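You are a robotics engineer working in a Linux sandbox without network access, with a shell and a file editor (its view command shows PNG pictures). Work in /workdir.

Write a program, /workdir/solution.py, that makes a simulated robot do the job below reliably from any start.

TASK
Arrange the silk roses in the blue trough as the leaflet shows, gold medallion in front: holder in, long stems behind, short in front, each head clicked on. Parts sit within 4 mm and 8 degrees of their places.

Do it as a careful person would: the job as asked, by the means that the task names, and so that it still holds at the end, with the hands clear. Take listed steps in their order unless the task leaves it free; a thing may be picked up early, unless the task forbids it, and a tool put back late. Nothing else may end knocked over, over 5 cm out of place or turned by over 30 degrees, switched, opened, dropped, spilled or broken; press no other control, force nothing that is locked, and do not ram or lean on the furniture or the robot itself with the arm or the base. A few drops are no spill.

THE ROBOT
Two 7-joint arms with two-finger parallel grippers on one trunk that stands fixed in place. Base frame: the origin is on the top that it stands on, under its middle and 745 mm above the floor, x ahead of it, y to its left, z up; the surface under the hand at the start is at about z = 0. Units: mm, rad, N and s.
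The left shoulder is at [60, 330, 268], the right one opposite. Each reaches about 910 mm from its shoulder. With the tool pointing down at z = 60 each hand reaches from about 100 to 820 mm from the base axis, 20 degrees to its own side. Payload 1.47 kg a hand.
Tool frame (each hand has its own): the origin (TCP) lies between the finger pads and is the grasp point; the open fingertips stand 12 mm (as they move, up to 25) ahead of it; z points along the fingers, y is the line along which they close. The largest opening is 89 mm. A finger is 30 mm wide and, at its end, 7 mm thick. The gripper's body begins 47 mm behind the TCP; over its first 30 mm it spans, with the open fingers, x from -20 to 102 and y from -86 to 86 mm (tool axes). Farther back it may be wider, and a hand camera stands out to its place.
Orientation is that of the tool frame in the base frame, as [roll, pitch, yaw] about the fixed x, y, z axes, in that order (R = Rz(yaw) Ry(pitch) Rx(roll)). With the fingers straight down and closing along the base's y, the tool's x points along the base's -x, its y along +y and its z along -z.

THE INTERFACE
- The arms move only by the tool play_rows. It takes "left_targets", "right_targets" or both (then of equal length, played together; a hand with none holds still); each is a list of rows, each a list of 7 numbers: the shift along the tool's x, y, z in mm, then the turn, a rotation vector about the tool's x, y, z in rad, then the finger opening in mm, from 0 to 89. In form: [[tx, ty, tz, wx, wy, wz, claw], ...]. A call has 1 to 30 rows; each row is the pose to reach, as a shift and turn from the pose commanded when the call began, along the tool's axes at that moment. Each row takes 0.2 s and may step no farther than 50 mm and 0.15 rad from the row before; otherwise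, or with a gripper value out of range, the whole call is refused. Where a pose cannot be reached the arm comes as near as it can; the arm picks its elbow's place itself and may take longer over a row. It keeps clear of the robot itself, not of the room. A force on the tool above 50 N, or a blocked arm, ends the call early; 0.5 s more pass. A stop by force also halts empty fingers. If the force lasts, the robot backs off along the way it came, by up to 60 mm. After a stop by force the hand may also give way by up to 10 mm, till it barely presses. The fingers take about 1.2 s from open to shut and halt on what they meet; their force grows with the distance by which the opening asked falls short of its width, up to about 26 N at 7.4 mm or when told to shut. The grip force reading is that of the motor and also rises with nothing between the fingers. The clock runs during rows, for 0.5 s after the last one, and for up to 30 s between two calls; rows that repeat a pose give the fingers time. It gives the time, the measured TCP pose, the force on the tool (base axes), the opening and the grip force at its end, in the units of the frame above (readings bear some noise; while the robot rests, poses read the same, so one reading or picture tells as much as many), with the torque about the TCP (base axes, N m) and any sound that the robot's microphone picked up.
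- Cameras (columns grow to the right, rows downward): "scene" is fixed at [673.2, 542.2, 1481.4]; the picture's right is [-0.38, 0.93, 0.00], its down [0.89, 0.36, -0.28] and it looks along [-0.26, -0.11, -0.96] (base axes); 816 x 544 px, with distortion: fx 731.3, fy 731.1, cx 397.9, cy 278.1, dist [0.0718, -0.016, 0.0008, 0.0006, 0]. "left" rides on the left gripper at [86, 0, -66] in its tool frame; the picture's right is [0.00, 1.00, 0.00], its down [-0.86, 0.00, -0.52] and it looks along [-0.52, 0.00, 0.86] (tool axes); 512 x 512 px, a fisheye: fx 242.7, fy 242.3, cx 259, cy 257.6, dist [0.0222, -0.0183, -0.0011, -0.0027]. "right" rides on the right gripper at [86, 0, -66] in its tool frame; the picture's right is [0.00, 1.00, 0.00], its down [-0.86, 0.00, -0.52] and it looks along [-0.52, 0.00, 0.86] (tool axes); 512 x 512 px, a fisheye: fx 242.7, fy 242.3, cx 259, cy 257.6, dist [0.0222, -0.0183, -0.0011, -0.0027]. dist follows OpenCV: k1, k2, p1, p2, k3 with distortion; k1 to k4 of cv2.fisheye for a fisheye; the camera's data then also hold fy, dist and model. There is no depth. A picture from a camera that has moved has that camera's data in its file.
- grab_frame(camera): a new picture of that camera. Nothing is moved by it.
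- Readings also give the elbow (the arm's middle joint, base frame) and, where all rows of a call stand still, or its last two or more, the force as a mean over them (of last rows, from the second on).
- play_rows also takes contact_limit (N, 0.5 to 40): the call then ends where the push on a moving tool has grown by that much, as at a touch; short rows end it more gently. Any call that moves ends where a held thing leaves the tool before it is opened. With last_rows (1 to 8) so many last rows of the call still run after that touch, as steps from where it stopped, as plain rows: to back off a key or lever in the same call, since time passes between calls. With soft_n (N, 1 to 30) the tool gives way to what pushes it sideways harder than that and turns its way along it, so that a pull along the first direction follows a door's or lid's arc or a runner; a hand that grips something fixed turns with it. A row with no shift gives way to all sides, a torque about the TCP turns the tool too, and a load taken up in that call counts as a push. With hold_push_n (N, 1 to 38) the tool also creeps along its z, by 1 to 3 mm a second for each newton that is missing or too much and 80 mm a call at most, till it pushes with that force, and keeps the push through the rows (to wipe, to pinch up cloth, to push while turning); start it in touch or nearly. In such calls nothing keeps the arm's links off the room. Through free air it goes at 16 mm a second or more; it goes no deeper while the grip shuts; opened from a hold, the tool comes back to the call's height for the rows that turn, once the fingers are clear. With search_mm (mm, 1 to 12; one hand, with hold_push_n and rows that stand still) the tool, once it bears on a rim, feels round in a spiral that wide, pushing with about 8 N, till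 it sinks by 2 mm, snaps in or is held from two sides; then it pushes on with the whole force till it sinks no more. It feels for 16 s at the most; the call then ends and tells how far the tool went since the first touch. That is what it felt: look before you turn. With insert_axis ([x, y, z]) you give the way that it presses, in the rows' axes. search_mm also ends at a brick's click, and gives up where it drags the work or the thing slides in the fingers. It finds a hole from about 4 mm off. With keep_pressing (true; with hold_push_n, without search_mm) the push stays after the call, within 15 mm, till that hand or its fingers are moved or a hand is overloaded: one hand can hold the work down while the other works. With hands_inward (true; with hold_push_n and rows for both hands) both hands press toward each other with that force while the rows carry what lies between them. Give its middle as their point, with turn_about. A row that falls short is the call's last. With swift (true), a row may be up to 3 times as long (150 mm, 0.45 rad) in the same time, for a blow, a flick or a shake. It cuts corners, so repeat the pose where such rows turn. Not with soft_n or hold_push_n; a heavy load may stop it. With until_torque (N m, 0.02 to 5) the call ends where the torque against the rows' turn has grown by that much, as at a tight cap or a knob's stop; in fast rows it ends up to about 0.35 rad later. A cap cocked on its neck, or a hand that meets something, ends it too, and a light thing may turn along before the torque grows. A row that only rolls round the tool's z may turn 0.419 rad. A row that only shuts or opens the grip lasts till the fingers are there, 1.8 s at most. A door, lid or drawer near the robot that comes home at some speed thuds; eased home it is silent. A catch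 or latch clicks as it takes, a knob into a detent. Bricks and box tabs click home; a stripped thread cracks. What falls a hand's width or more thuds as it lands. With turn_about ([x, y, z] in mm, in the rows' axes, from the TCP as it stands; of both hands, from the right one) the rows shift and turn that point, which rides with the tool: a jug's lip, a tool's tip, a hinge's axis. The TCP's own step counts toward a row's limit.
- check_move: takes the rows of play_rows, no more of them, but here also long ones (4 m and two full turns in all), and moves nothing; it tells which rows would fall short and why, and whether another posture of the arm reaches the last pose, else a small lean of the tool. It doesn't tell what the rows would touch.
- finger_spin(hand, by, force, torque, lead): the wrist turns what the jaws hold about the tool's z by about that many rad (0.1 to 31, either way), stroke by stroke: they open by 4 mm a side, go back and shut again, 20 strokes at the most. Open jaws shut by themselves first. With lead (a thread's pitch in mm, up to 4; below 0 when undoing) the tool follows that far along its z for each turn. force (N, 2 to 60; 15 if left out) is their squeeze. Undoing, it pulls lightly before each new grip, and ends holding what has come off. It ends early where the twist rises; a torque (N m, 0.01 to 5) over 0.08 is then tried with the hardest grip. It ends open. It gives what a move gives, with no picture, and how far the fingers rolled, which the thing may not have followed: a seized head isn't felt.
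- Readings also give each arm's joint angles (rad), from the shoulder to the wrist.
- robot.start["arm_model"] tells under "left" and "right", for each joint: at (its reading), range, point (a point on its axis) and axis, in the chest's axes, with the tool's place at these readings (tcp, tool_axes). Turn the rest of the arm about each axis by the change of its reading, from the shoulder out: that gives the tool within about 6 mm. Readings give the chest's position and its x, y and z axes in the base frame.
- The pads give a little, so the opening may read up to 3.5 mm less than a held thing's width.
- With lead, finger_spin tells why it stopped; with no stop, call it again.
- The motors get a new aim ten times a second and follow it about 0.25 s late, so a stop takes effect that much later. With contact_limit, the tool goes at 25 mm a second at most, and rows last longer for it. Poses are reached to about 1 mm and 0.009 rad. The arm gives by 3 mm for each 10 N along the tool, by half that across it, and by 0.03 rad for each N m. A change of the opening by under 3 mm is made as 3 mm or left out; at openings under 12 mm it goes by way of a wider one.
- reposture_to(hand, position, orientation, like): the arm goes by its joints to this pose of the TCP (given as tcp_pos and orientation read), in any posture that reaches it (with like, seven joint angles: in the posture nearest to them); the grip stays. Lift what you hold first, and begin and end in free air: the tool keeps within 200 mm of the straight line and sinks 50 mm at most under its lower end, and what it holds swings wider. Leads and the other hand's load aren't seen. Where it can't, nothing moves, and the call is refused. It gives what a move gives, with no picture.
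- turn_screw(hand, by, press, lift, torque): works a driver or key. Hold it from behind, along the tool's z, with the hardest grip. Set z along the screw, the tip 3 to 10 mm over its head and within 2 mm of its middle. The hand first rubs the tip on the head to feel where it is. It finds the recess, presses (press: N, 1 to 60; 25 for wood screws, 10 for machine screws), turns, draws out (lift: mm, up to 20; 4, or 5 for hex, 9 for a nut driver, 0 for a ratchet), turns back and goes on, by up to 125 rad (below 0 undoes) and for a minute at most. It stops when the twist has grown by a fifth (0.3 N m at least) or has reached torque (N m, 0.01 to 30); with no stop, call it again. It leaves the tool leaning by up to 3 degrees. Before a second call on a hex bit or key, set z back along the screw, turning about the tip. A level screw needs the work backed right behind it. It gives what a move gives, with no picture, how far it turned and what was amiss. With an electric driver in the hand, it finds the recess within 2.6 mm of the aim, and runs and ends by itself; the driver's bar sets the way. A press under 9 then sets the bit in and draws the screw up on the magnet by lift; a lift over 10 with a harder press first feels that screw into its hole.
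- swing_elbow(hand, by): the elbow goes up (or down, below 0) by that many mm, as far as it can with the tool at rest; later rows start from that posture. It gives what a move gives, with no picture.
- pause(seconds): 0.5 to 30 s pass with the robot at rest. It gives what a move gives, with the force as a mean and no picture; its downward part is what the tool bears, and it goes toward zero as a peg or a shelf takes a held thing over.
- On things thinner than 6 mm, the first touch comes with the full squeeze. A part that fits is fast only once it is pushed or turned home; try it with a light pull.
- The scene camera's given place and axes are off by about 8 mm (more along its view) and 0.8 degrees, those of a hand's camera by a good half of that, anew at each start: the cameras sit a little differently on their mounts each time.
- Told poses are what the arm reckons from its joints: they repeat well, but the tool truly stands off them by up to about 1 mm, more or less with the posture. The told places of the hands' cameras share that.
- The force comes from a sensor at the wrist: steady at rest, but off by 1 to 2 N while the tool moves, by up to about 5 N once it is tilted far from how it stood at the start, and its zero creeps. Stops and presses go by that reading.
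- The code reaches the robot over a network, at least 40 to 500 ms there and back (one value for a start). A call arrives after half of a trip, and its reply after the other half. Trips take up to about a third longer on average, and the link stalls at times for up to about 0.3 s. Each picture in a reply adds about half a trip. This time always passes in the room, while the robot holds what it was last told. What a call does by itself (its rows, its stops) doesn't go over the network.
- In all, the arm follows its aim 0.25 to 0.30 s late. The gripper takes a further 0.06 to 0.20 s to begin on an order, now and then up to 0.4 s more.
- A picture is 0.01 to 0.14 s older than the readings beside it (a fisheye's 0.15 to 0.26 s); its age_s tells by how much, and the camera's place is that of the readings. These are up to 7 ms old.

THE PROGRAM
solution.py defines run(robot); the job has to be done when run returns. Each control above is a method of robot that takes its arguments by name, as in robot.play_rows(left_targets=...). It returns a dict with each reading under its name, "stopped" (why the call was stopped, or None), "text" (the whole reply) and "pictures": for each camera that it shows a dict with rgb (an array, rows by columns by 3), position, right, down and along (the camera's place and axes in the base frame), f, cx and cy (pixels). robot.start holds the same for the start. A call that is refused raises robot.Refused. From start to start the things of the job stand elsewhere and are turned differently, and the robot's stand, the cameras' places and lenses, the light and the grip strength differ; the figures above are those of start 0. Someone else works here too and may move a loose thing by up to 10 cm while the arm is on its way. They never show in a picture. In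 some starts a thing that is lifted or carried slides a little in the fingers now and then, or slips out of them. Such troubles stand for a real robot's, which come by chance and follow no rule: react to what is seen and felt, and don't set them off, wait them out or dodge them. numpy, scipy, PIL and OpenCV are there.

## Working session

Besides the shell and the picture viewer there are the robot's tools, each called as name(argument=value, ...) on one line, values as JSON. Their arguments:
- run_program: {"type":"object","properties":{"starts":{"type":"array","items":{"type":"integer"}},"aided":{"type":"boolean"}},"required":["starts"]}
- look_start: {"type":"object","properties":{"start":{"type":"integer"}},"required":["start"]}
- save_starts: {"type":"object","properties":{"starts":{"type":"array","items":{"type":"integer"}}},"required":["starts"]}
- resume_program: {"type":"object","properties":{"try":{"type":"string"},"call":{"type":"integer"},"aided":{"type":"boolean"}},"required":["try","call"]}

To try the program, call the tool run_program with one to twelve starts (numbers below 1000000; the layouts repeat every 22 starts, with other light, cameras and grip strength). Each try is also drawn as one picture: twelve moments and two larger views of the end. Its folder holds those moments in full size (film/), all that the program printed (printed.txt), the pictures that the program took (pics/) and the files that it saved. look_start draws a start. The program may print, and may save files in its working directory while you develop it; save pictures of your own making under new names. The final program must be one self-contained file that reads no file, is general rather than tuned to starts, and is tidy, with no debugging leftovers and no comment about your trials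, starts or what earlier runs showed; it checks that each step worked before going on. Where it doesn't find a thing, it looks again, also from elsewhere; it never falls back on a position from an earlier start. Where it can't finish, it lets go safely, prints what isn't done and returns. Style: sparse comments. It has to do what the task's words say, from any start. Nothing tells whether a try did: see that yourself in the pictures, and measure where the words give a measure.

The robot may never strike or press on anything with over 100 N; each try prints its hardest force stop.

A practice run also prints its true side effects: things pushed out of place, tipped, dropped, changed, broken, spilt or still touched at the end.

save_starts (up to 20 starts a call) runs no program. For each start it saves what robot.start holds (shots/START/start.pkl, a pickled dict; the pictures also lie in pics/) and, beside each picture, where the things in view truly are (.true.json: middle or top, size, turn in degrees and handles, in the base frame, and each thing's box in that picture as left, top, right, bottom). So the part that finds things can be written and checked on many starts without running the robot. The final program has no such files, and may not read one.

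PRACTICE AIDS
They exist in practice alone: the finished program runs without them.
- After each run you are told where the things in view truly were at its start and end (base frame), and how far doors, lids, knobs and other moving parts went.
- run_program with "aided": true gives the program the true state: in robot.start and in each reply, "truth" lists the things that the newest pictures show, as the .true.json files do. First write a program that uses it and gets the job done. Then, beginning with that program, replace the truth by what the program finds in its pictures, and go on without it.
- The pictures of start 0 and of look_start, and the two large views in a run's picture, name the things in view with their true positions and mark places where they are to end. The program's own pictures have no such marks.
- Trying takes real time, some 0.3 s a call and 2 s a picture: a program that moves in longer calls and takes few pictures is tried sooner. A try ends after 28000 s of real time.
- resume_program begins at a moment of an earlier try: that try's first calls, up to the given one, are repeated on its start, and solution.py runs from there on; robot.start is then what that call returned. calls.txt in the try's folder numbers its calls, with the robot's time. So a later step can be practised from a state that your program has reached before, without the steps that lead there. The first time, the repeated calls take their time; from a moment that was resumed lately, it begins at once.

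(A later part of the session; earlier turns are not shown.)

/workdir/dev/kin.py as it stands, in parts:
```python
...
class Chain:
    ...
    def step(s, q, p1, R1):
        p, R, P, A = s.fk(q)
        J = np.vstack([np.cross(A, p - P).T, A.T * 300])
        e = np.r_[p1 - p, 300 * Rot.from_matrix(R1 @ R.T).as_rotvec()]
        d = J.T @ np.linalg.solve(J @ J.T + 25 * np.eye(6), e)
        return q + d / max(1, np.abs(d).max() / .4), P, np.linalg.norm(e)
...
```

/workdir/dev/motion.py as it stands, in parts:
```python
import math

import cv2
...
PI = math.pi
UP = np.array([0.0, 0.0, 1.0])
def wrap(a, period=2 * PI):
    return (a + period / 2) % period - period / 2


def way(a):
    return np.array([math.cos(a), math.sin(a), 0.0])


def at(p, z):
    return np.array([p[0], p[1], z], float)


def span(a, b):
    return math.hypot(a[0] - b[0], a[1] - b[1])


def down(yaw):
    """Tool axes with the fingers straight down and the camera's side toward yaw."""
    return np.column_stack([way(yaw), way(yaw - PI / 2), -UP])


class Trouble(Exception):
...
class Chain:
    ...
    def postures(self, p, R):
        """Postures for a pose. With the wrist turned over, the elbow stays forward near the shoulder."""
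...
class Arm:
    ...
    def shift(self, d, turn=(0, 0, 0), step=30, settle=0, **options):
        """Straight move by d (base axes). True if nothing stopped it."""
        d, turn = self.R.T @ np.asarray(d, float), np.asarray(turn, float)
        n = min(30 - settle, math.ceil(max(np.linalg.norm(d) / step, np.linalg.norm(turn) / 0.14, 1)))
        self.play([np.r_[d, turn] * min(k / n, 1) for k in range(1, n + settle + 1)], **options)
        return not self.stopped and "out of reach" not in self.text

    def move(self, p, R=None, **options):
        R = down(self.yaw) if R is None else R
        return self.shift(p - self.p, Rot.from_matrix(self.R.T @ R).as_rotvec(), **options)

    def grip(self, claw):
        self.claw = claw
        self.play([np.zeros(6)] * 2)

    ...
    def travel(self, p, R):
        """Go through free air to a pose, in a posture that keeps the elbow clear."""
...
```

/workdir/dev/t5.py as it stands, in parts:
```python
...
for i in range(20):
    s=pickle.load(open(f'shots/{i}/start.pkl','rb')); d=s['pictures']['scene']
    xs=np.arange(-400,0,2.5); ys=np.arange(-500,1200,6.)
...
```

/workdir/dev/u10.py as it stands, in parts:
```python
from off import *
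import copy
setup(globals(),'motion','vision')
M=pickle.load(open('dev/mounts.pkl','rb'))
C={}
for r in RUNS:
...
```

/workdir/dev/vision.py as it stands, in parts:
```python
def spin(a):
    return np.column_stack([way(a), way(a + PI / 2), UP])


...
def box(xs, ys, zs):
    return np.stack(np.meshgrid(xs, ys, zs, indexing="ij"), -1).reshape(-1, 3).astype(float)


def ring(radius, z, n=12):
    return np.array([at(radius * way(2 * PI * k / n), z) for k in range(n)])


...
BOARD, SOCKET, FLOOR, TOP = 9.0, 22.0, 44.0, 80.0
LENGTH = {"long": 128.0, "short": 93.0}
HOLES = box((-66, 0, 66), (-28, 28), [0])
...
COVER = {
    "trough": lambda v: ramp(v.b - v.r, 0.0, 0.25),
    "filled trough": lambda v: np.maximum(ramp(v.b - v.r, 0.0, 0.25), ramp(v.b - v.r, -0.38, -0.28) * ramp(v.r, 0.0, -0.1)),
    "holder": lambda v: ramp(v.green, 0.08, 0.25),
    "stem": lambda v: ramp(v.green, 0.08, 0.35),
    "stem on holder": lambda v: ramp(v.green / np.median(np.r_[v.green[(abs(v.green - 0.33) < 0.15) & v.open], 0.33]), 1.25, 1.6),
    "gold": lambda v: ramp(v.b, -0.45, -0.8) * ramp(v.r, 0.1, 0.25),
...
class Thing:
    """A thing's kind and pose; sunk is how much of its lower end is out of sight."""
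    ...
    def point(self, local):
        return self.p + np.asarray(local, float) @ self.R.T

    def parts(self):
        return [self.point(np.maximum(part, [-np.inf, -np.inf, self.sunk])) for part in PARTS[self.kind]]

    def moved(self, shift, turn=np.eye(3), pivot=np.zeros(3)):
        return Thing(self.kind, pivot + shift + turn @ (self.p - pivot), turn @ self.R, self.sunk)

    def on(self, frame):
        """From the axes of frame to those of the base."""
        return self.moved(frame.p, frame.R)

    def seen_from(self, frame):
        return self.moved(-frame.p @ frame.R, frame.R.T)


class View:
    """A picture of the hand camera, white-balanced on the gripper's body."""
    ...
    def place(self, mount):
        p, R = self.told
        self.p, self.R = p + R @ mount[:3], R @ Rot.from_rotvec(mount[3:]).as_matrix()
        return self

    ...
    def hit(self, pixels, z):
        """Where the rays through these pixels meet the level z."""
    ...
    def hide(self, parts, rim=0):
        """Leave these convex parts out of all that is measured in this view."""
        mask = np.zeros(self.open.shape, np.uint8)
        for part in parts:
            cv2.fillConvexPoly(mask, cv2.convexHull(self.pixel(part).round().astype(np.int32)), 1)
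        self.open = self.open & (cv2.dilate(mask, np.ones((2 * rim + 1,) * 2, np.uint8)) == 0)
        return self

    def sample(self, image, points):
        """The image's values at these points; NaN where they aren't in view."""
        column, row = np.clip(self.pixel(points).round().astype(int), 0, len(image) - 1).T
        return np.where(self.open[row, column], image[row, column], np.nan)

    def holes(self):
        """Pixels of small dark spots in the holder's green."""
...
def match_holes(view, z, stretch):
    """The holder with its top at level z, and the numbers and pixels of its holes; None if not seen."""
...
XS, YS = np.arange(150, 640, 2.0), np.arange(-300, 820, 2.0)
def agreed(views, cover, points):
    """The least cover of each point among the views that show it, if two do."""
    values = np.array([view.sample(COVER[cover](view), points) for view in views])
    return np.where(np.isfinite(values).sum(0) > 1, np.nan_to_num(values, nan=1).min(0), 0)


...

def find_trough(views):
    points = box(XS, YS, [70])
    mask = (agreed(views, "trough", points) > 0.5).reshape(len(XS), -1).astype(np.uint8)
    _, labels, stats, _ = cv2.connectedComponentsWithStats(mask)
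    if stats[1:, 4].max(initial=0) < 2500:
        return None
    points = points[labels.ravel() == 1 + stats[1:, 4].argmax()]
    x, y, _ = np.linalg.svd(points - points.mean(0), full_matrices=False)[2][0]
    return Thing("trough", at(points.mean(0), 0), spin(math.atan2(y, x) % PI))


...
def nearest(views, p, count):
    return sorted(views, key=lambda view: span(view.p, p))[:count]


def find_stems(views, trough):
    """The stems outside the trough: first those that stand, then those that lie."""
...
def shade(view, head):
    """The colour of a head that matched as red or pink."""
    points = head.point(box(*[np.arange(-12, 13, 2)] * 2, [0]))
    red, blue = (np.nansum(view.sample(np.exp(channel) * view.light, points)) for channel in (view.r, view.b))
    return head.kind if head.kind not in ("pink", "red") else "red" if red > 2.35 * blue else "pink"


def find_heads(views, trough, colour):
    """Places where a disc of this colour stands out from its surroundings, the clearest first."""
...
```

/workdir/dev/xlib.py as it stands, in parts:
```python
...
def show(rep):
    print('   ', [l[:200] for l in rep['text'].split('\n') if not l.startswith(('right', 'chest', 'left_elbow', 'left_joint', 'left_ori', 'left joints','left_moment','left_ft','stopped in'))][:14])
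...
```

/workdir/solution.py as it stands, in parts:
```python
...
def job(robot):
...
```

```bash
cd /workdir && sed -i 's/red > 2.35 \* blue/red > 2 * blue/' dev/vision.py && python - <<'EOF'
s=open('/workdir/dev/motion.py').read()
s=s.replace("import math\n","import copy\nimport itertools\nimport math\n",1)
open('/workdir/dev/motion.py','w').write(s)
EOF
cat > dev/job.py <<'EOF'
# Holes are numbered as in HOLES; the odd ones are in the back row, away from the medallion.
STEMS = {5: "long", 3: "long", 1: "long", 4: "short", 2: "short", 0: "short"}
HEADS = {0: "pink", 2: "yellow", 4: "pink", 1: "white", 3: "red", 5: "white"}
GRASP = {"long": 119.0, "short": 92.0}
ASKEW = math.radians(20)
CRUISE = 275.0
# Boxes (low and high corner, in the tool's axes) round the hand's links, body, camera and wrist.
HAND = np.array([[[-9, -65, -55], [9, 65, -25]], [[-26, -55, -115], [32, 55, -47]],
                 [[30, -25, -110], [114, 25, -62]], [[-55, -55, -330], [55, 55, -115]]], float)


def around(step, turns):
    """Offsets in a plane, from the middle outward."""
    grid = box(*[np.arange(-turns, turns + 1)] * 2, [0]) @ [[1, 0, 0], [0.5, 0.87, 0], [0, 0, 0]]
    return sorted((step * p for p in grid if np.linalg.norm(p) < turns + 0.1), key=lambda p: math.hypot(p[0], 1.1 * p[1]))


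class Job:
    def __init__(self, robot):
        self.robot, self.arm = robot, Arm(robot, "left")
        self.mount = np.zeros(6)
        self.trough = self.held = self.spare = None
        self.filled, self.stems, self.heads, self.loose = False, {}, {}, []

    # Moving and looking

    def look(self):
        return View(self.robot.grab_frame(camera="left")["pictures"]["left"], self.arm, self.mount)

    def reaches(self, p, R):
        return any(q[5] < 0 for q in self.arm.chain.postures(p, R))

    def clear(self, p, R, but=None):
        """Whether the hand at this pose keeps off all known things."""
        things = [thing for thing in self.loose + self.placed() if thing is not but]
        clouds = [np.linspace(part.min(0), part.max(0), 12) if thing.kind in LENGTH else part
                  for thing in things for part in thing.parts()]
        points = ((np.vstack(clouds + [np.zeros((0, 3))]) - p) @ R)[:, None]
        return not ((points > HAND[:, 0] - 6) & (points < HAND[:, 1] + 6)).all(2).any()

    def rise(self, z=CRUISE):
        if self.arm.p[2] < z - 5:
            self.arm.shift((z - self.arm.p[2]) * UP, step=25)

    def hover(self, p, headings, ahead=0.0):
        """Go over the things to the first heading in reach, with the point ahead of the TCP at p."""
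        poses = [(p - ahead * way(a), down(a)) for a in headings]
        for p, R in sorted(poses, key=lambda pose: not self.reaches(*pose)):
            if self.arm.travel(p, R):
                return
            if self.arm.stopped:
                raise Trouble("the arm met something on its way")
        raise Trouble("a place is out of reach")

    def ease(self, p, R=None, step=8, limit=4):
        if not self.arm.move(p, R, step=step, contact_limit=limit):
            raise Trouble("the hand touched something")

    def survey(self, low=-40, high=640):
        self.rise()
        ys = np.linspace(low, high, round((high - low) / 150) + 1)
        views = []
        for y in ys[::-1] if self.arm.p[1] > ys.mean() else ys:
            self.hover(np.array([400, y, CRUISE]), (PI, 2.5, 3.8))
            views.append(self.look())
        return views

    def placed(self):
        return [thing.on(self.trough) for thing in (*self.stems.values(), *self.heads.values())]

    def track(self):
        """Find the trough again from where the hand is. True if it is where it was."""
        held = [self.held.on(self.arm)] if self.held else []
        view = self.look().hide([part for thing in held + self.placed() for part in thing.parts()], 3)
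        cover = "filled trough" if self.filled else "trough"
        seen = fit([view], cover, self.trough, (9, 9, 0, 0, 0, 0.2))
        if seen.share > 0.8 and np.abs(seen.point(HOLES) - self.trough.point(HOLES)).max() < 1.8:
            return True
        seen = fit([view], cover, seen, (9, 9, 0, 0, 0, 0.2), blurs=(5, 2, 1))
        if seen.share < 0.8:
            seen = self.spot_trough(self.survey(100, 500))
        self.trough = seen
        return False

    def spot_trough(self, views):
        cover = "filled trough" if self.filled else "trough"
        seen = find_trough(views, cover)
        if seen is None:
            raise Trouble("the trough isn't seen")
        if self.trough and seen.R[:, 0] @ self.trough.R[:, 0] < 0:
            seen = seen.moved(0, spin(PI), seen.p)
        return fit(nearest(views, seen.p, 2), cover, seen, (9, 9, 0, 0, 0, 0.2), blurs=(5, 2, 1))

    def tool_pose(self, target):
        """The pose of the tool that brings the held thing to target."""
        R = target.R @ self.held.R.T
        return target.p - R @ self.held.p, R

    def take(self, thing, width):
        self.arm.grip(0)
        if abs(self.arm.gap - width) > 3.5:
            self.arm.grip(min(89, width + 25))
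            raise Trouble(f"the grip missed ({thing.kind})")
        self.held, self.width = thing.seen_from(self.arm), width
        self.loose = [other for other in self.loose if span(other.p, thing.p) > 10]

    def holding(self):
        if self.arm.gap < 0.6 * self.width:
            kind, self.held = self.held.kind, None
            raise Trouble(f"it slipped out of the fingers ({kind})")

    def release(self, claw):
        self.arm.grip(claw)
        self.held = None

    def set_down(self):
        """Stand what the hand holds on the free part of the board."""
        self.rise(CRUISE + 30)
        if self.arm.gap > 3:
            self.hover(at(self.spare, CRUISE + 30), self.arm.yaw + np.array([0, 0.6, -0.6, PI]))
            lowest = min(part[:, 2].min() for part in self.held.on(self.arm).parts())
            self.arm.shift((BOARD + 35 - lowest) * UP, step=10, contact_limit=3)
            if not self.arm.stopped:
                self.arm.shift(-45 * UP, step=3, contact_limit=2)
        self.release(min(89, self.width + 25))
        self.rise()

    # Trough and holder

    def prepare(self):
        """Find trough and holder, calibrate the camera on the holder's holes, and find the front."""
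        self.arm.grip(89)
        views = self.survey()
        self.holder = self.spot_holder(views)
        self.spare = self.holder.p
        for _ in range(4):
            sights = []
            for k, z in ((0, 205), (1, 205), (1, 150), (2, 150), (0, 150), (0, 205)):
                bearing = math.atan2(*(self.holder.p - self.arm.chain.shoulder)[1::-1])
                self.hover(at(self.holder.p, z + 12), bearing + 1.1 + 2 * k + np.array([0, 0.4, -0.4]))
                view = self.look()
                match = match_holes(view, TOP - 27, 0.15)
                if match:
                    sights.append((view, *match))
                    self.holder = match[0]
            if len(sights) > 4:
                mount, self.holder, error = calibrate(sights)
                if error < 0.35:
                    break
            else:
                self.holder = self.spot_holder(self.survey())
        else:
            raise Trouble("the camera couldn't be calibrated")
        self.mount = mount
        self.trough = self.spot_trough([view.place(mount) for view in views])
        self.overlook()
        for _ in range(4):
            front = self.trough.yaw - PI / 2
            self.hover(at(self.trough.p + 150 * way(front), 215), front + np.array([0, 0.5, -0.5, 1, -1, 1.5, -1.5]), 86)
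            view = self.look()
            medallion = self.trough.point(box(np.arange(-6, 7, 2), [-52], np.arange(54, 67, 2)))
            if np.nan_to_num(view.sample(COVER["gold"](view), medallion)).mean() > 0.3:
                return
            self.trough = self.trough.moved(0, spin(PI), self.trough.p)
        raise Trouble("the medallion isn't seen")

    def spot_holder(self, views):
        matches = [(span(view.p, match[0].p), match[0]) for view in views
                   for match in [match_holes(view, TOP - 27, 0.15)] if match]
        if not matches:
            raise Trouble("the holder isn't seen")
        return min(matches, key=lambda match: match[0])[1]

    def lengthwise(self, thing):
        return thing.yaw % PI + np.array([0, PI])

    def overlook(self):
        """Measure the empty trough from straight above, till it stays put."""
        self.rise(215)
        for _ in range(5):
            self.hover(at(self.trough.p, 215), self.lengthwise(self.trough), 60)
            if self.track():
                self.trough = fit([self.look()], "trough", self.trough, (9, 9, 0, 0, 0, 0.2))
                return
        raise Trouble("the trough doesn't stay put")

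    def put_holder(self):
        arm = self.arm
        arm.grip(89)
        self.overlook()
        for _ in range(6):
            self.hover(at(self.holder.p, 215), self.lengthwise(self.holder))
            before = self.holder
            self.ease(at(before.p, 150), step=20)
            match = match_holes(self.look(), TOP - 27, 0.04)
            self.holder = match[0] if match else self.spot_holder(self.survey())
            if match and span(before.p, self.holder.p) < 1.5:
                break
            self.rise(215)
        else:
            raise Trouble("the holder doesn't stay put")
        self.spare = self.holder.p
        heading = arm.yaw + wrap(self.holder.yaw - arm.yaw, PI)
        arm.claw = 40
        self.ease(at(self.holder.p, 115), down(heading), step=15)
        self.ease(at(self.holder.p, 81), down(heading))
        self.take(Thing("holder", self.holder.p, spin(heading)), 10)
        arm.shift(20 * UP, step=8)
        self.rise(228)
        self.track()
        for _ in range(3):
            heading = min(self.lengthwise(self.trough), key=lambda a: abs(wrap(a - arm.yaw)))
            self.hover(at(self.trough.p, 228), (heading, heading + PI))
            for z in (150, 135):
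                self.holding()
                seen = fit([self.look()], "holder", self.held.on(arm), (3, 1, 5, 0.01, 0.03, 0.05), arm.R, arm.p)
                self.held = seen.seen_from(arm)
                heading = seen.yaw + wrap(self.trough.yaw - seen.yaw, PI)
                arm.move(*self.tool_pose(Thing("holder", at(self.trough.p, z), spin(heading))), step=10, contact_limit=5)
            arm.shift(-16 * UP, step=3, contact_limit=5)
            if not arm.stopped:
                arm.shift(-46 * UP, step=5, contact_limit=6)
            if self.held.on(arm).p[2] < TOP + 4:
                break
            self.rise(228)
            self.hover(at(self.spare, 228), self.lengthwise(self.holder))
            self.track()
        else:
            raise Trouble("the holder doesn't go into the trough")
        self.release(40)
        self.filled = True
        self.rise(215)

    def check_holder(self):
        self.arm.grip(89)
        for turn in (0, 1, -1):
            self.hover(at(self.trough.p, 215), self.lengthwise(self.trough) + turn, 40)
            view = self.look()
            match = match_holes(view, TOP, 0.025)
            if match:
                self.trough = fit([view], "filled trough", self.trough, (9, 9, 0, 0, 0, 0.2))
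                holder = match[0].moved(0, spin(PI * (match[0].R[:, 0] @ self.trough.R[:, 0] < 0)), match[0].p)
                self.holes = holder.seen_from(self.trough).point(HOLES)
                if span(holder.p, self.trough.p) < 4:
                    return
        raise Trouble("the holder doesn't sit in the trough")

    # Stems

    def pick_stem(self, stem, hole):
        arm, length = self.arm, LENGTH[stem.kind]
        goal, foot = self.trough.point(self.holes[hole]), stem.p[2]
        self.rise()
        self.hover(at(stem.p, 230), stem.yaw % PI + np.array([0.8, 0.8 + PI, -0.8, PI - 0.8]) + PI * (stem.yaw % PI < 1))
        arm.grip(24)
        views = [self.look()]
        stem = self.study(views, stem)

        def merit(a):
            pick, put = down(stem.yaw + a), down(self.trough.yaw + a)
            return (not self.clear(at(stem.p, foot + GRASP[stem.kind]), pick, stem),
                    not (self.reaches(at(goal, 310), put) and self.reaches(at(stem.p, 230), pick)))

        heading = stem.yaw + min((ASKEW, PI - ASKEW, -ASKEW, PI + ASKEW), key=merit)
        self.hover(at(stem.p, 230), [heading])
        self.ease(at(stem.p, foot + length + 42), down(heading), step=15)
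        views.append(self.look())
        seen = self.study(views, stem)
        if span(seen.p, stem.p) > 2.5 or seen.kind != stem.kind:
            raise Trouble("the stem has moved")
        heading += wrap(seen.yaw - stem.yaw, PI)
        self.ease(at(seen.p, seen.p[2] + length + 30), down(heading))
        self.ease(at(seen.p, seen.p[2] + GRASP[stem.kind]), down(heading))
        self.take(Thing(seen.kind, seen.p, seen.R), 8)
        self.held = self.held.moved([0, -self.held.p[1], 0])
        arm.shift(32 * UP, step=8)
        self.rise(GRASP[stem.kind] + 160)

    def study(self, views, stem):
        """A standing stem's length, place and heading, from close by."""
        guesses = [Thing(kind, stem.p, spin(stem.yaw + turn), SOCKET) for kind in LENGTH for turn in (0, PI)]
        seen = max((fit(views, "stem", guess, (4, 4, 0.5 * len(views) - 0.5, 0, 0, 0.3)) for guess in guesses), key=lambda s: s.gain)
        if seen.share < 0.75:
            raise Trouble("the stem isn't where it was")
        return seen

    def sight(self, hole):
        """Measure the held stem and the hole under it in one picture."""
        arm, view = self.arm, self.look()
        self.holding()
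        goal = self.trough.point(self.holes[hole])
        spot = min(view.hit(view.holes(), TOP), key=lambda p: span(p, goal), default=None)
        if spot is None or span(spot, goal) > 4.5:
            spot = goal
        view.hide([part for thing in self.placed() for part in thing.parts()], 2)
        view.hide([arm.p + box((-16, 16), (-9, 9), (-25, 28)) @ arm.R.T, spot + ring(5, 0)], 1)
        seen = fit([view], "stem on holder", self.held.on(arm), (0.5, 0.4, 2, 0.012, 0.03, 0.2), arm.R,
                   arm.p + 15 * arm.R[:, 2], blurs=(2, 1))
        self.held = seen.seen_from(arm)
        return spot

    def aim(self, target, limit=3):
        """Bring the held thing to target, closing the gap that the first move leaves."""
        p, R = self.tool_pose(target)
        for k in range(3):
            if not self.arm.move(p, R, step=8, settle=1, contact_limit=limit) or span(self.held.on(self.arm).p, target.p) < 0.25:
                break

    def put_stem(self, hole):
        arm, kind = self.arm, self.held.kind
        upright = lambda p, z: Thing(kind, at(p, z), spin(self.trough.yaw + turn))
        for _ in range(4):
            goal = self.trough.point(self.holes[hole])
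            turn = 0
            turn = 0 if self.reaches(*self.tool_pose(upright(goal, 200))) else PI
            p, R = self.tool_pose(upright(goal, 200))
            self.hover(p, [math.atan2(R[1, 0], R[0, 0])])
            self.holding()
            if self.track():
                break
        for attempt in range(3):
            self.ease(*self.tool_pose(upright(goal, TOP + 28)), step=12)
            before = self.held
            goal = self.sight(hole)
            if np.linalg.norm(before.p - self.held.p) > 2 or abs(wrap(before.yaw - self.held.yaw)) > 0.1:
                self.ease(*self.tool_pose(upright(goal, TOP + 28)))
                goal = self.sight(hole)
            level = TOP + 7
            for offset in around(0.9, 1 + attempt):
                self.aim(upright(goal + arm.R @ offset, level))
                arm.shift((TOP - 8 - level) * UP, step=2, contact_limit=2.5)
                if not arm.stopped:
                    arm.shift((FLOOR - 7 - self.held.on(arm).p[2]) * UP, step=5, contact_limit=4)
                self.holding()
                foot = self.held.on(arm).p
                if foot[2] < TOP - 12:
                    self.release(24)
                    self.stems[hole] = Thing(kind, at(foot, FLOOR), spin(self.trough.yaw + turn), TOP - FLOOR).seen_from(self.trough)
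                    return
                level = foot[2] + 2.5
                arm.shift(2.5 * UP)
        raise Trouble("the stem doesn't go into its hole")

    def check_stem(self, hole):
        """Look at a stem in its hole, and turn it if its leaves don't run along the trough."""
        arm, stem = self.arm, self.stems[hole].on(self.trough)
        for _ in range(3):
            self.rise(FLOOR + LENGTH[stem.kind] + 55)
            others = [part for thing in self.placed() if span(thing.p, stem.p) > 10 for part in thing.parts()]
            seen = fit([self.look().hide(others, 2)], "stem on holder", stem, (0.7, 0.7, 3, 0, 0, 0.3))
            if seen.share < 0.5:
                del self.stems[hole]
                raise Trouble("the stem isn't in its hole")
            error = wrap(self.trough.yaw - seen.yaw, PI)
            if abs(error) < 0.07:
                return
            heading = arm.yaw + wrap(seen.yaw + ASKEW - arm.yaw, PI)
            heading = min(heading, heading - 2 * ASKEW, key=lambda a: abs(a - arm.yaw))
            self.ease(at(stem.p, arm.p[2]), down(heading))
            self.ease(at(stem.p, FLOOR + GRASP[stem.kind]), down(heading))
            arm.grip(0)
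            arm.move(arm.p, down(heading + error))
            arm.grip(24)

    def plant(self, hole):
        kind = STEMS[hole]
        if not any(thing.kind == kind for thing in self.loose):
            self.take_stock()
        stems = [thing for thing in self.loose if thing.kind == kind]
        if not stems:
            raise Trouble(f"no {kind} stem is seen")
        stem = min(stems, key=lambda stem: (stem.lean > 0.2, span(stem.p, self.trough.p)))
        if stem.lean > 0.2:
            raise Trouble("a stem lies flat")
        self.pick_stem(stem, hole)
        self.put_stem(hole)
        self.check_stem(hole)

    def take_stock(self):
        self.arm.grip(89)
        views = self.survey()
        self.loose = find_stems(views, self.trough)
        for colour in set(HEADS.values()):
            wanted = sum(HEADS[hole] == colour and hole not in self.heads for hole in HEADS)
            self.loose += find_heads(views, self.trough, colour)[:wanted]

    # Heads

    def pick_head(self, head):
        arm = self.arm
        self.rise()
        heading = min(PI / 2 + np.array([0, 0.7, -0.7, PI / 2, PI]), key=lambda a: (
            not self.clear(at(head.p, 57), down(a), head), not self.reaches(at(head.p, 240), down(a))))
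        self.hover(at(head.p, 240), [heading], 40)
        arm.claw = 70
        places = [head.p]
        for ahead, z in ((86, 130), (0, 100)):
            self.ease(at(head.p - ahead * way(heading), z), down(heading), step=20)
            view = self.look()
            seen = fit([view], head.kind, head, (9, 9, 9 * bool(ahead), 0, 0, 0), blurs=(5, 2, 1))
            if seen.share < 0.75 or shade(view, seen) != head.kind or abs(seen.p[2] - 52) > 7:
                raise Trouble("the head isn't where it was")
            places.append(seen.p)
            head = Thing(head.kind, at(seen.p, 52))
        if span(*places[1:]) > 2.5:
            raise Trouble("the head has moved")
        head = Thing(head.kind, at(places[1], 52), spin(PI / 2))
        self.ease(at(head.p, 57), down(heading))
        self.take(head, 48.5)
        self.held = self.held.moved([0, -self.held.p[1], 0])
        arm.shift(20 * UP, step=5)
        self.rise()

    def put_head(self, hole):
        arm, kind = self.arm, self.held.kind
        seat = FLOOR + LENGTH[STEMS[hole]] + 21
        for _ in range(4):
            goal = self.stems[hole].on(self.trough).p
            self.hover(at(goal, CRUISE), self.lengthwise(self.trough))
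            self.holding()
            if self.track():
                break
        R = arm.R.copy()
        upright = lambda p, z: Thing(kind, at(p, z), down(math.atan2(R[1, 0], R[0, 0])) @ self.held.R)
        outward = at(goal - arm.chain.shoulder, 0) / span(goal, arm.chain.shoulder)
        self.ease(*self.tool_pose(upright(goal, seat + 22)), step=12)
        level, highest = seat + 18, seat + 8
        for offset in around(1.7, 3):
            self.aim(upright(goal + R @ offset, level))
            arm.shift((seat - 6 - level) * UP, step=2.5, contact_limit=3)
            self.holding()
            z = self.held.on(arm).p[2]
            highest = max(highest, z)
            if z < highest - 2:
                arm.shift(-9 * (UP + 0.3 * outward), step=2, contact_limit=17)
                if "snap" in arm.text:
                    arm.move(*self.tool_pose(upright(goal, self.held.on(arm).p[2] + 0.5)))
                    self.release(64)
                    self.heads[hole] = Thing(kind, at(goal, seat)).seen_from(self.trough)
                    return
            level = highest + 3
            arm.shift((level - self.held.on(arm).p[2]) * UP)
        raise Trouble("the head doesn't click on")

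    def crown(self, hole):
        colour = HEADS[hole]
        if not any(thing.kind == colour for thing in self.loose):
            self.take_stock()
        heads = [thing for thing in self.loose if thing.kind == colour]
        if not heads:
            raise Trouble(f"no {colour} head is seen")
        self.pick_head(min(heads, key=lambda head: span(head.p, self.trough.p)))
        self.put_head(hole)
        self.rise()
        view, head = self.look(), self.heads[hole].on(self.trough)
        if np.nanmean(view.sample(view.green < 0.2 if colour == "white" else COVER[colour](view), head.point(ring(12, 0)))) < 0.6:
            del self.heads[hole]
            raise Trouble("the head isn't on its stem")

    # The whole job

    def attempt(self, name, step, done=lambda: False, tries=4):
        for _ in range(tries):
            try:
                step()
                return True
            except (Trouble, self.robot.Refused) as trouble:
                print(f"{name}: {trouble}")
                self.loose = []
                self.recover()
                if done():
                    return True
        print(f"not done: {name}")
        return False

    def recover(self):
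        try:
            if self.held:
                self.set_down()
            self.rise()
        except (Trouble, self.robot.Refused) as trouble:
            print(f"letting go: {trouble}")

    def run(self):
        right = Arm(self.robot, "right")
        if right.p[1] > -250:
            right.move(at(right.p, max(right.p[2], 330)))
            right.move(np.array([480, -380, 380]), down(PI / 2), step=40)
        if (self.attempt("finding the trough", self.prepare) and self.attempt("holder", self.put_holder)
                and self.attempt("holder's seat", self.check_holder)):
            for hole, kind in STEMS.items():
                self.attempt(f"{kind} stem", lambda: self.plant(hole), lambda: hole in self.stems)
            self.loose = []
            for hole, colour in HEADS.items():
                if hole in self.stems:
                    self.attempt(f"{colour} head", lambda: self.crown(hole))
                else:
                    print(f"not done: {colour} head")
        else:
            print("not done: stems and heads")
        self.rise(330)


def run(robot):
    Job(robot).run()
EOF
python - <<'EOF'
s=open('/workdir/dev/vision.py').read()
s=s.replace('''def find_trough(views):
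    points = box(XS, YS, [70])
    mask = (agreed(views, "trough", points)''','''def find_trough(views, cover):
    points = box(XS, YS, [70])
    mask = (agreed(views, cover, points)''')
open('/workdir/dev/vision.py','w').write(s)
EOF
cat > dev/dbg.py <<'EOF'


import json, pickle, traceback, sys as _sys
np.set_printoptions(precision=2, suppress=True, linewidth=200)
LOG = []; TXT = open('dbg.txt', 'w'); STATE = {'t': 0, 'truth': []}
def note(*a): print('%6.1f' % STATE['t'], *a, file=TXT, flush=True)
_read = Arm.read
def read(s, rep):
    _read(s, rep); STATE['t'] = rep['time_s']
    x = [l[:160] for l in rep['text'].split('\n') if not l.startswith(('right_', 'left_', 'chest', 'time', 'left joints', 'right joints')) and not any(k in l for k in ('picture', 'hardest press', 'stops so far'))]
    if x: note('  X', s.p, s.force, x)
Arm.read = read
def look(s):
    rep = s.robot.grab_frame(camera='left'); STATE['truth'] = rep.get('truth', [])
    f = _sys._getframe(1); tag = f.f_code.co_name + '<' + f.f_back.f_code.co_name
    LOG.append(dict(tag=tag, truth=STATE['truth'], p=s.arm.p.tolist(), R=s.arm.R.tolist(), yaw=s.arm.yaw, gap=s.arm.gap, t=STATE['t'], q=s.arm.q.tolist(), mount=s.mount.tolist(),
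                    held=s.held and [s.held.kind, s.held.p.tolist(), s.held.R.tolist()], placed=[[t.kind, t.p.tolist(), t.R.tolist()] for t in s.placed()]))
    json.dump(LOG, open('log.json', 'w'))
    note('look', len(LOG) - 1, tag, s.arm.p, round(s.arm.yaw, 2), s.arm.gap)
    return View(rep['pictures']['left'], s.arm, s.mount)
Job.look = look
def truth_of(t):
    key = {'long': 'rose stem', 'short': 'rose stem', 'trough': 'trough', 'holder': 'holder'}.get(t.kind, 'silk')
    c = t.point([0, 0, {'long': 64, 'short': 46.5, 'trough': 47, 'holder': -10}.get(t.kind, -10.5)])
    T = [u for u in STATE['truth'] if key in u['name']]
    if not T: return ''
    u = min(T, key=lambda u: np.linalg.norm(c - u['centre']))
    return 'err %s yaw %.1f tilt %.1f/%d' % (c - u['centre'], wrap(math.degrees(t.yaw) - u['yaw'], 360 if t.kind in LENGTH else 180), math.degrees(t.lean), u['tilt'])
_fit = fit
def fit(views, cover, thing, *a, **k):
    r = _fit(views, cover, thing, *a, **k); who = _sys._getframe(1).f_code.co_name
    if who not in ('<listcomp>', '<genexpr>') and not (who == 'best_fit' and k.get('blurs') == (2.5,)):
        note('  fit', who, r.kind, r.p, 'd', r.p - thing.p, 'dyaw %.1f share %.2f spill %.2f' % (math.degrees(wrap(r.yaw - thing.yaw)), r.share, r.spill), truth_of(r))
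    return r
def spy(name, show=lambda s, r: ''):
    f = getattr(Job, name)
    def g(s, *a, **k):
        r = f(s, *a, **k); note(name, show(s, r)); return r
    setattr(Job, name, g)
spy('study', lambda s, r: '%s %s yaw %.1f share %.2f %s' % (r.kind, r.p, math.degrees(r.yaw), r.share, truth_of(r)))
spy('prepare', lambda s, r: '%s trough %s %.1f' % (s.mount * [1, 1, 1, 1e3, 1e3, 1e3], s.trough.p, math.degrees(s.trough.yaw)))
spy('sight', lambda s, r: 'hole %s held %s' % (r, s.held.p))
spy('aim', lambda s, r: s.held.on(s.arm).p)
spy('take', lambda s, r: '%s %s gap %.1f' % (s.held.kind, s.held.p, s.arm.gap))
spy('take_stock', lambda s, r: [(t.kind, t.p.round().tolist(), round(t.lean, 1)) for t in s.loose])
spy('put_stem'); spy('put_head'); spy('put_holder'); spy('check_holder', lambda s, r: s.holes[[0, 5]].ravel())
_cal = calibrate
def calibrate(s):
    r = _cal(s); note('calibrate', len(s), r[0] * [1, 1, 1, 1e3, 1e3, 1e3], r[2], truth_of(r[1])); return r
_init = Trouble.__init__
Trouble.__init__ = lambda s, *a: (note('TROUBLE', *a), Exception.__init__(s, *a))[1]
EOF
cat > dev/build.sh <<'EOF'
cd /workdir
{ cat dev/motion.py; echo; echo; cat dev/vision.py; echo; echo; cat dev/job.py; for f in "$@"; do cat dev/$f.py; done; } > solution.py
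python -c "import solution" && wc -l solution.py
EOF
sh dev/build.sh dbg; rm -f dbg.txt
```

```text
1061 solution.py
```

run_program(starts=[2,11], aided=true)

```text
start 2: the program ran to its end; ended at 928 s after 626 calls; force stops 0; side effects: none; picture: runs/021_start2/film.png
truly, at the start (base frame, mm): blue flower trough middle [305.0, 311.0, 47.0], turned 89.0 degrees; green stem holder middle [450.0, 308.0, 43.0], turned 89.0 degrees; long rose stem middle [272.0, -18.0, 73.0], turned 179.0 degrees; long rose stem middle [274.0, 57.0, 73.0], turned 179.0 degrees; long rose stem middle [276.0, 132.0, 73.0], turned 179.0 degrees; short rose stem middle [402.0, -21.0, 56.0], turned 179.0 degrees; short rose stem middle [404.0, 54.0, 56.0], turned 179.0 degrees; short rose stem middle [406.0, 129.0, 56.0], turned 179.0 degrees; white silk rose middle [416.0, 566.0, 42.0], turned 89.0 degrees; red silk rose middle [295.0, 487.0, 42.0], turned 89.0 degrees; white silk rose middle [299.0, 651.0, 42.0], turned 89.0 degrees; pink silk rose middle [414.0, 484.0, 42.0], turned 89.0 degrees; yellow silk rose middle [419.0, 648.0, 42.0], turned 89.0 degrees; pink silk rose middle [297.0, 569.0, 42.0], turned 89.0 degrees; brown work board middle [350.0, 310.0, 16.0], turned 89.0 degrees
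truly, at the end (base frame, mm): blue flower trough middle [305.0, 311.0, 47.0], turned 89.0 degrees; green stem holder middle [303.0, 310.0, 70.0], turned 88.0 degrees; long rose stem middle [275.0, 312.0, 108.0], turned 93.0 degrees; long rose stem middle [277.0, 378.0, 108.0], turned 94.0 degrees; long rose stem middle [276.0, 132.0, 73.0], turned 179.0 degrees; short rose stem middle [334.0, 376.0, 91.0], turned 78.0 degrees; short rose stem middle [331.0, 310.0, 91.0], turned 91.0 degrees; short rose stem middle [406.0, 129.0, 56.0], turned 179.0 degrees; white silk rose middle [416.0, 566.0, 42.0], turned 89.0 degrees; red silk rose middle [294.0, 487.0, 42.0], turned 89.0 degrees; white silk rose middle [299.0, 651.0, 42.0], turned 89.0 degrees; pink silk rose middle [337.0, 379.0, 150.0], turned 74.0 degrees; yellow silk rose middle [419.0, 648.0, 42.0], turned 89.0 degrees; pink silk rose middle [297.0, 569.0, 42.0], turned 89.0 degrees; rose leaflet middle [-19.0, 661.0, 133.0], turned 79.0 degrees
holder: the hand touched something
long stem: no long stem is seen
long stem: no long stem is seen
long stem: no long stem is seen
long stem: no long stem is seen
not done: long stem
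short stem: no short stem is seen
short stem: no short stem is seen
short stem: no short stem is seen
short stem: no short stem is seen
short stem: no short stem is seen
short stem: no short stem is seen
not done: short stem
not done: pink head
yellow head: no yellow head is seen
yellow head: no yellow head is seen
yellow head: no yellow head is seen
yellow head: no yellow head is seen
not done: yellow head
not done: white head
red head: the hand touched something
red head: the hand touched something
red head: the hand touched something
red head: the hand touched something
not done: red head
white head: the head has moved
white head: the head has moved
white head: the head has moved
white head: the head has moved
not done: white head

start 11: the program ran to its end; ended at 856 s after 495 calls; force stops 0; side effects: none; picture: runs/021_start11/film.png
truly, at the start (base frame, mm): blue flower trough middle [263.0, 199.0, 47.0], turned -61.0 degrees; green stem holder middle [418.0, 238.0, 43.0], turned 91.0 degrees; long rose stem middle [254.0, -95.0, 73.0], turned -179.0 degrees; long rose stem middle [253.0, -20.0, 73.0], turned -179.0 degrees; long rose stem middle [252.0, 55.0, 73.0], turned -179.0 degrees; short rose stem middle [384.0, -92.0, 56.0], turned -179.0 degrees; short rose stem middle [383.0, -17.0, 56.0], turned -179.0 degrees; short rose stem middle [382.0, 58.0, 56.0], turned -179.0 degrees; white silk rose middle [373.0, 495.0, 42.0], turned 91.0 degrees; red silk rose middle [255.0, 410.0, 42.0], turned 91.0 degrees; white silk rose middle [252.0, 574.0, 42.0], turned 91.0 degrees; pink silk rose middle [375.0, 413.0, 42.0], turned 91.0 degrees; yellow silk rose middle [372.0, 577.0, 42.0], turned 91.0 degrees; pink silk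 rose middle [253.0, 492.0, 42.0], turned 91.0 degrees; brown work board middle [318.0, 237.0, 16.0], turned 91.0 degrees
truly, at the end (base frame, mm): blue flower trough middle [263.0, 199.0, 47.0], turned -61.0 degrees; green stem holder middle [261.0, 198.0, 70.0], turned 119.0 degrees; long rose stem middle [254.0, 269.0, 108.0], turned -63.0 degrees; long rose stem middle [286.0, 211.0, 108.0], turned -62.0 degrees; long rose stem middle [318.0, 154.0, 108.0], turned -63.0 degrees; short rose stem middle [205.0, 243.0, 91.0], turned -64.0 degrees; short rose stem middle [236.0, 185.0, 91.0], turned -57.0 degrees; short rose stem middle [269.0, 127.0, 91.0], turned -57.0 degrees; white silk rose middle [254.0, 269.0, 185.0], turned 119.0 degrees; red silk rose middle [286.0, 211.0, 185.0], turned 119.0 degrees; white silk rose middle [318.0, 154.0, 185.0], turned 120.0 degrees; pink silk rose middle [205.0, 243.0, 150.0], turned 120.0 degrees; yellow silk rose middle [372.0, 577.0, 42.0], turned 91.0 degrees; pink silk rose middle [269.0, 127.0, 150.0], turned 119.0 degrees; brown work board middle [318.0, 237.0, 16.0], turned 91.0 degrees
yellow head: no yellow head is seen
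yellow head: no yellow head is seen
yellow head: no yellow head is seen
yellow head: no yellow head is seen
not done: yellow head
```

```bash
cd /workdir && cat dev/motion.py && cat dev/build.sh
```

```text
import copy
import itertools
import math

import cv2
import numpy as np
from scipy.optimize import least_squares
from scipy.spatial.transform import Rotation as Rot

PI = math.pi
UP = np.array([0.0, 0.0, 1.0])


def wrap(a, period=2 * PI):
    return (a + period / 2) % period - period / 2


def way(a):
    return np.array([math.cos(a), math.sin(a), 0.0])


def at(p, z):
    return np.array([p[0], p[1], z], float)


def span(a, b):
    return math.hypot(a[0] - b[0], a[1] - b[1])


def down(yaw):
    """Tool axes with the fingers straight down and the camera's side toward yaw."""
    return np.column_stack([way(yaw), way(yaw - PI / 2), -UP])


class Trouble(Exception):
    pass


class Chain:
    """Kinematics of one arm, used to keep its elbow out of the room behind the robot."""

    def __init__(self, start, side):
        model, chest = start["arm_model"][side], np.array(start["chest position"])
        self.zero, self.limits = np.array(model["at"]), np.array(model["range"])
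        self.points, self.tcp = np.array(model["point"]) + chest, np.array(model["tcp"]) + chest
        self.axes = np.array([a / np.linalg.norm(a) for a in np.array(model["axis"])])
        self.tool = np.array(model["tool_axes"]).T
        self.shoulder = self.points[0]

    def forward(self, q):
        R, t, points, axes = np.eye(3), np.zeros(3), [], []
        turns = Rot.from_rotvec(self.axes * (q - self.zero)[:, None]).as_matrix()
        for p, a, turn in zip(self.points, self.axes, turns):
            points.append(R @ p + t)
            axes.append(R @ a)
            t, R = t + R @ (p - turn @ p), R @ turn
        return R @ self.tcp + t, R @ self.tool, np.array(points), np.array(axes)

    def solve(self, p, R, q):
        """Joint angles near q for a pose, with the fifth joint kept; None if there are none."""
        for _ in range(40):
            here, turned, points, axes = self.forward(q)
            error = np.r_[p - here, 300 * Rot.from_matrix(R @ turned.T).as_rotvec()]
            if np.linalg.norm(error) < 0.5:
                q = np.r_[q[:6], wrap(q[6])]
                room = np.minimum(q - self.limits[:, 0], self.limits[:, 1] - q)
                return q if room.min() > 0.05 and room[6] > 0.15 and q[3] > 0.6 else None
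            J = np.vstack([np.cross(axes, here - points).T, 300 * axes.T])
            J[:, 4] = 0
            step = J.T @ np.linalg.solve(J @ J.T + 25 * np.eye(6), error)
            q = q + step / max(1.0, np.abs(step).max() / 0.3)
        return None

    def postures(self, p, R):
        """Postures for a pose. With the wrist turned over, the elbow stays forward near the shoulder."""
        bearing = math.atan2(*(p - self.shoulder)[1::-1])
        roll = math.atan2(R[1, 0], R[0, 0]) - bearing
        found = []
        for q5, q6, q7 in ((2.95, -1.2, roll - PI), (0.0, 1.2, roll)):
            for lean in (-0.35, 0.35):
                q = self.solve(p, R, np.array([-bearing, lean, 0.0, 2.1, q5, q6, q7]))
                if q is not None and abs(q[2]) < 1.9 and self.forward(q)[2][2:4, 0].min() > -115:
                    found.append(q)
        return found

    def lowest(self, q0, q1):
        return min(self.forward(q0 + t * (q1 - q0))[0][2] for t in np.linspace(0, 1, 11))


class Arm:
    def __init__(self, robot, side):
        self.robot, self.side = robot, side
        self.chain = Chain(robot.start, side)
        self.claw = 89.0
        self.read(robot.start)

    def read(self, reply):
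        get = lambda key: np.array(reply[f"{self.side}_{key}"], float)
        self.p, self.q, self.force = get("tcp_pos"), get("joint angles"), get("ft_force")
        self.R = Rot.from_euler("xyz", get("orientation")).as_matrix()
        self.yaw = math.atan2(self.R[1, 0], self.R[0, 0])
        self.gap, self.text, self.stopped = float(get("finger_gap")), reply["text"], reply["stopped"]
        self.reply = reply

    def play(self, rows, **options):
        rows = [[float(v) for v in row] + [float(self.claw)] for row in rows]
        self.read(self.robot.play_rows(**{f"{self.side}_targets": rows}, **options))

    def shift(self, d, turn=(0, 0, 0), step=30, settle=0, **options):
        """Straight move by d (base axes). True if nothing stopped it."""
        d, turn = self.R.T @ np.asarray(d, float), np.asarray(turn, float)
        n = min(30 - settle, math.ceil(max(np.linalg.norm(d) / step, np.linalg.norm(turn) / 0.14, 1)))
        self.play([np.r_[d, turn] * min(k / n, 1) for k in range(1, n + settle + 1)], **options)
        return not self.stopped and "out of reach" not in self.text

    def move(self, p, R=None, **options):
        R = down(self.yaw) if R is None else R
        return self.shift(p - self.p, Rot.from_matrix(self.R.T @ R).as_rotvec(), **options)

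    def grip(self, claw):
        self.claw = claw
        self.play([np.zeros(6)] * 2)

    def swing(self, q, floor, splits=3):
        """Go by the joints to posture q, in shorter hops where one would dip or is refused."""
        p, R = self.chain.forward(q)[:2]
        if not splits or self.chain.lowest(self.q, q) > floor - 12:
            try:
                self.read(self.robot.reposture_to(
                    hand=self.side, position=p.tolist(), like=q.tolist(),
                    orientation=Rot.from_matrix(R).as_euler("xyz").tolist()))
                return not self.stopped and np.linalg.norm(self.p - p) < 15
            except self.robot.Refused:
                if not splits:
                    return False
        half = (self.q + q) / 2
        p, R = self.chain.forward(half)[:2]
        raised = self.chain.solve(at(p, max(p[2], floor)), R, half)
        return self.swing(half if raised is None else raised, floor, splits - 1) and self.swing(q, floor, splits - 1)

    def travel(self, p, R):
        """Go through free air to a pose, in a posture that keeps the elbow clear."""
        floor = min(self.p[2], p[2])
        cost = lambda q: np.abs(q - self.q)[:4].max() + 10 * (q[5] > 0 > self.q[5]) - 10 * (q[5] < 0 < self.q[5])
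        for q in sorted(self.chain.postures(p, R), key=cost):
            if (q[5] * self.q[5] > 0 or self.turn_wrist()) and self.swing(q, floor):
                return True
            if self.stopped:
                break
        return False

    def turn_wrist(self):
        options = self.chain.postures(self.chain.shoulder + [350, 0, 60], down(PI / 2))
        for sign in (np.sign(self.q[5]), -np.sign(self.q[5])):
            q = min((q for q in options if q[5] * sign > 0), key=lambda q: np.abs(q - self.q)[:4].max())
            if not self.swing(q, min(self.p[2], 280)):
                return False
        return True
cd /workdir
{ cat dev/motion.py; echo; echo; cat dev/vision.py; echo; echo; cat dev/job.py; for f in "$@"; do cat dev/$f.py; done; } > solution.py
python -c "import solution" && wc -l solution.py
```

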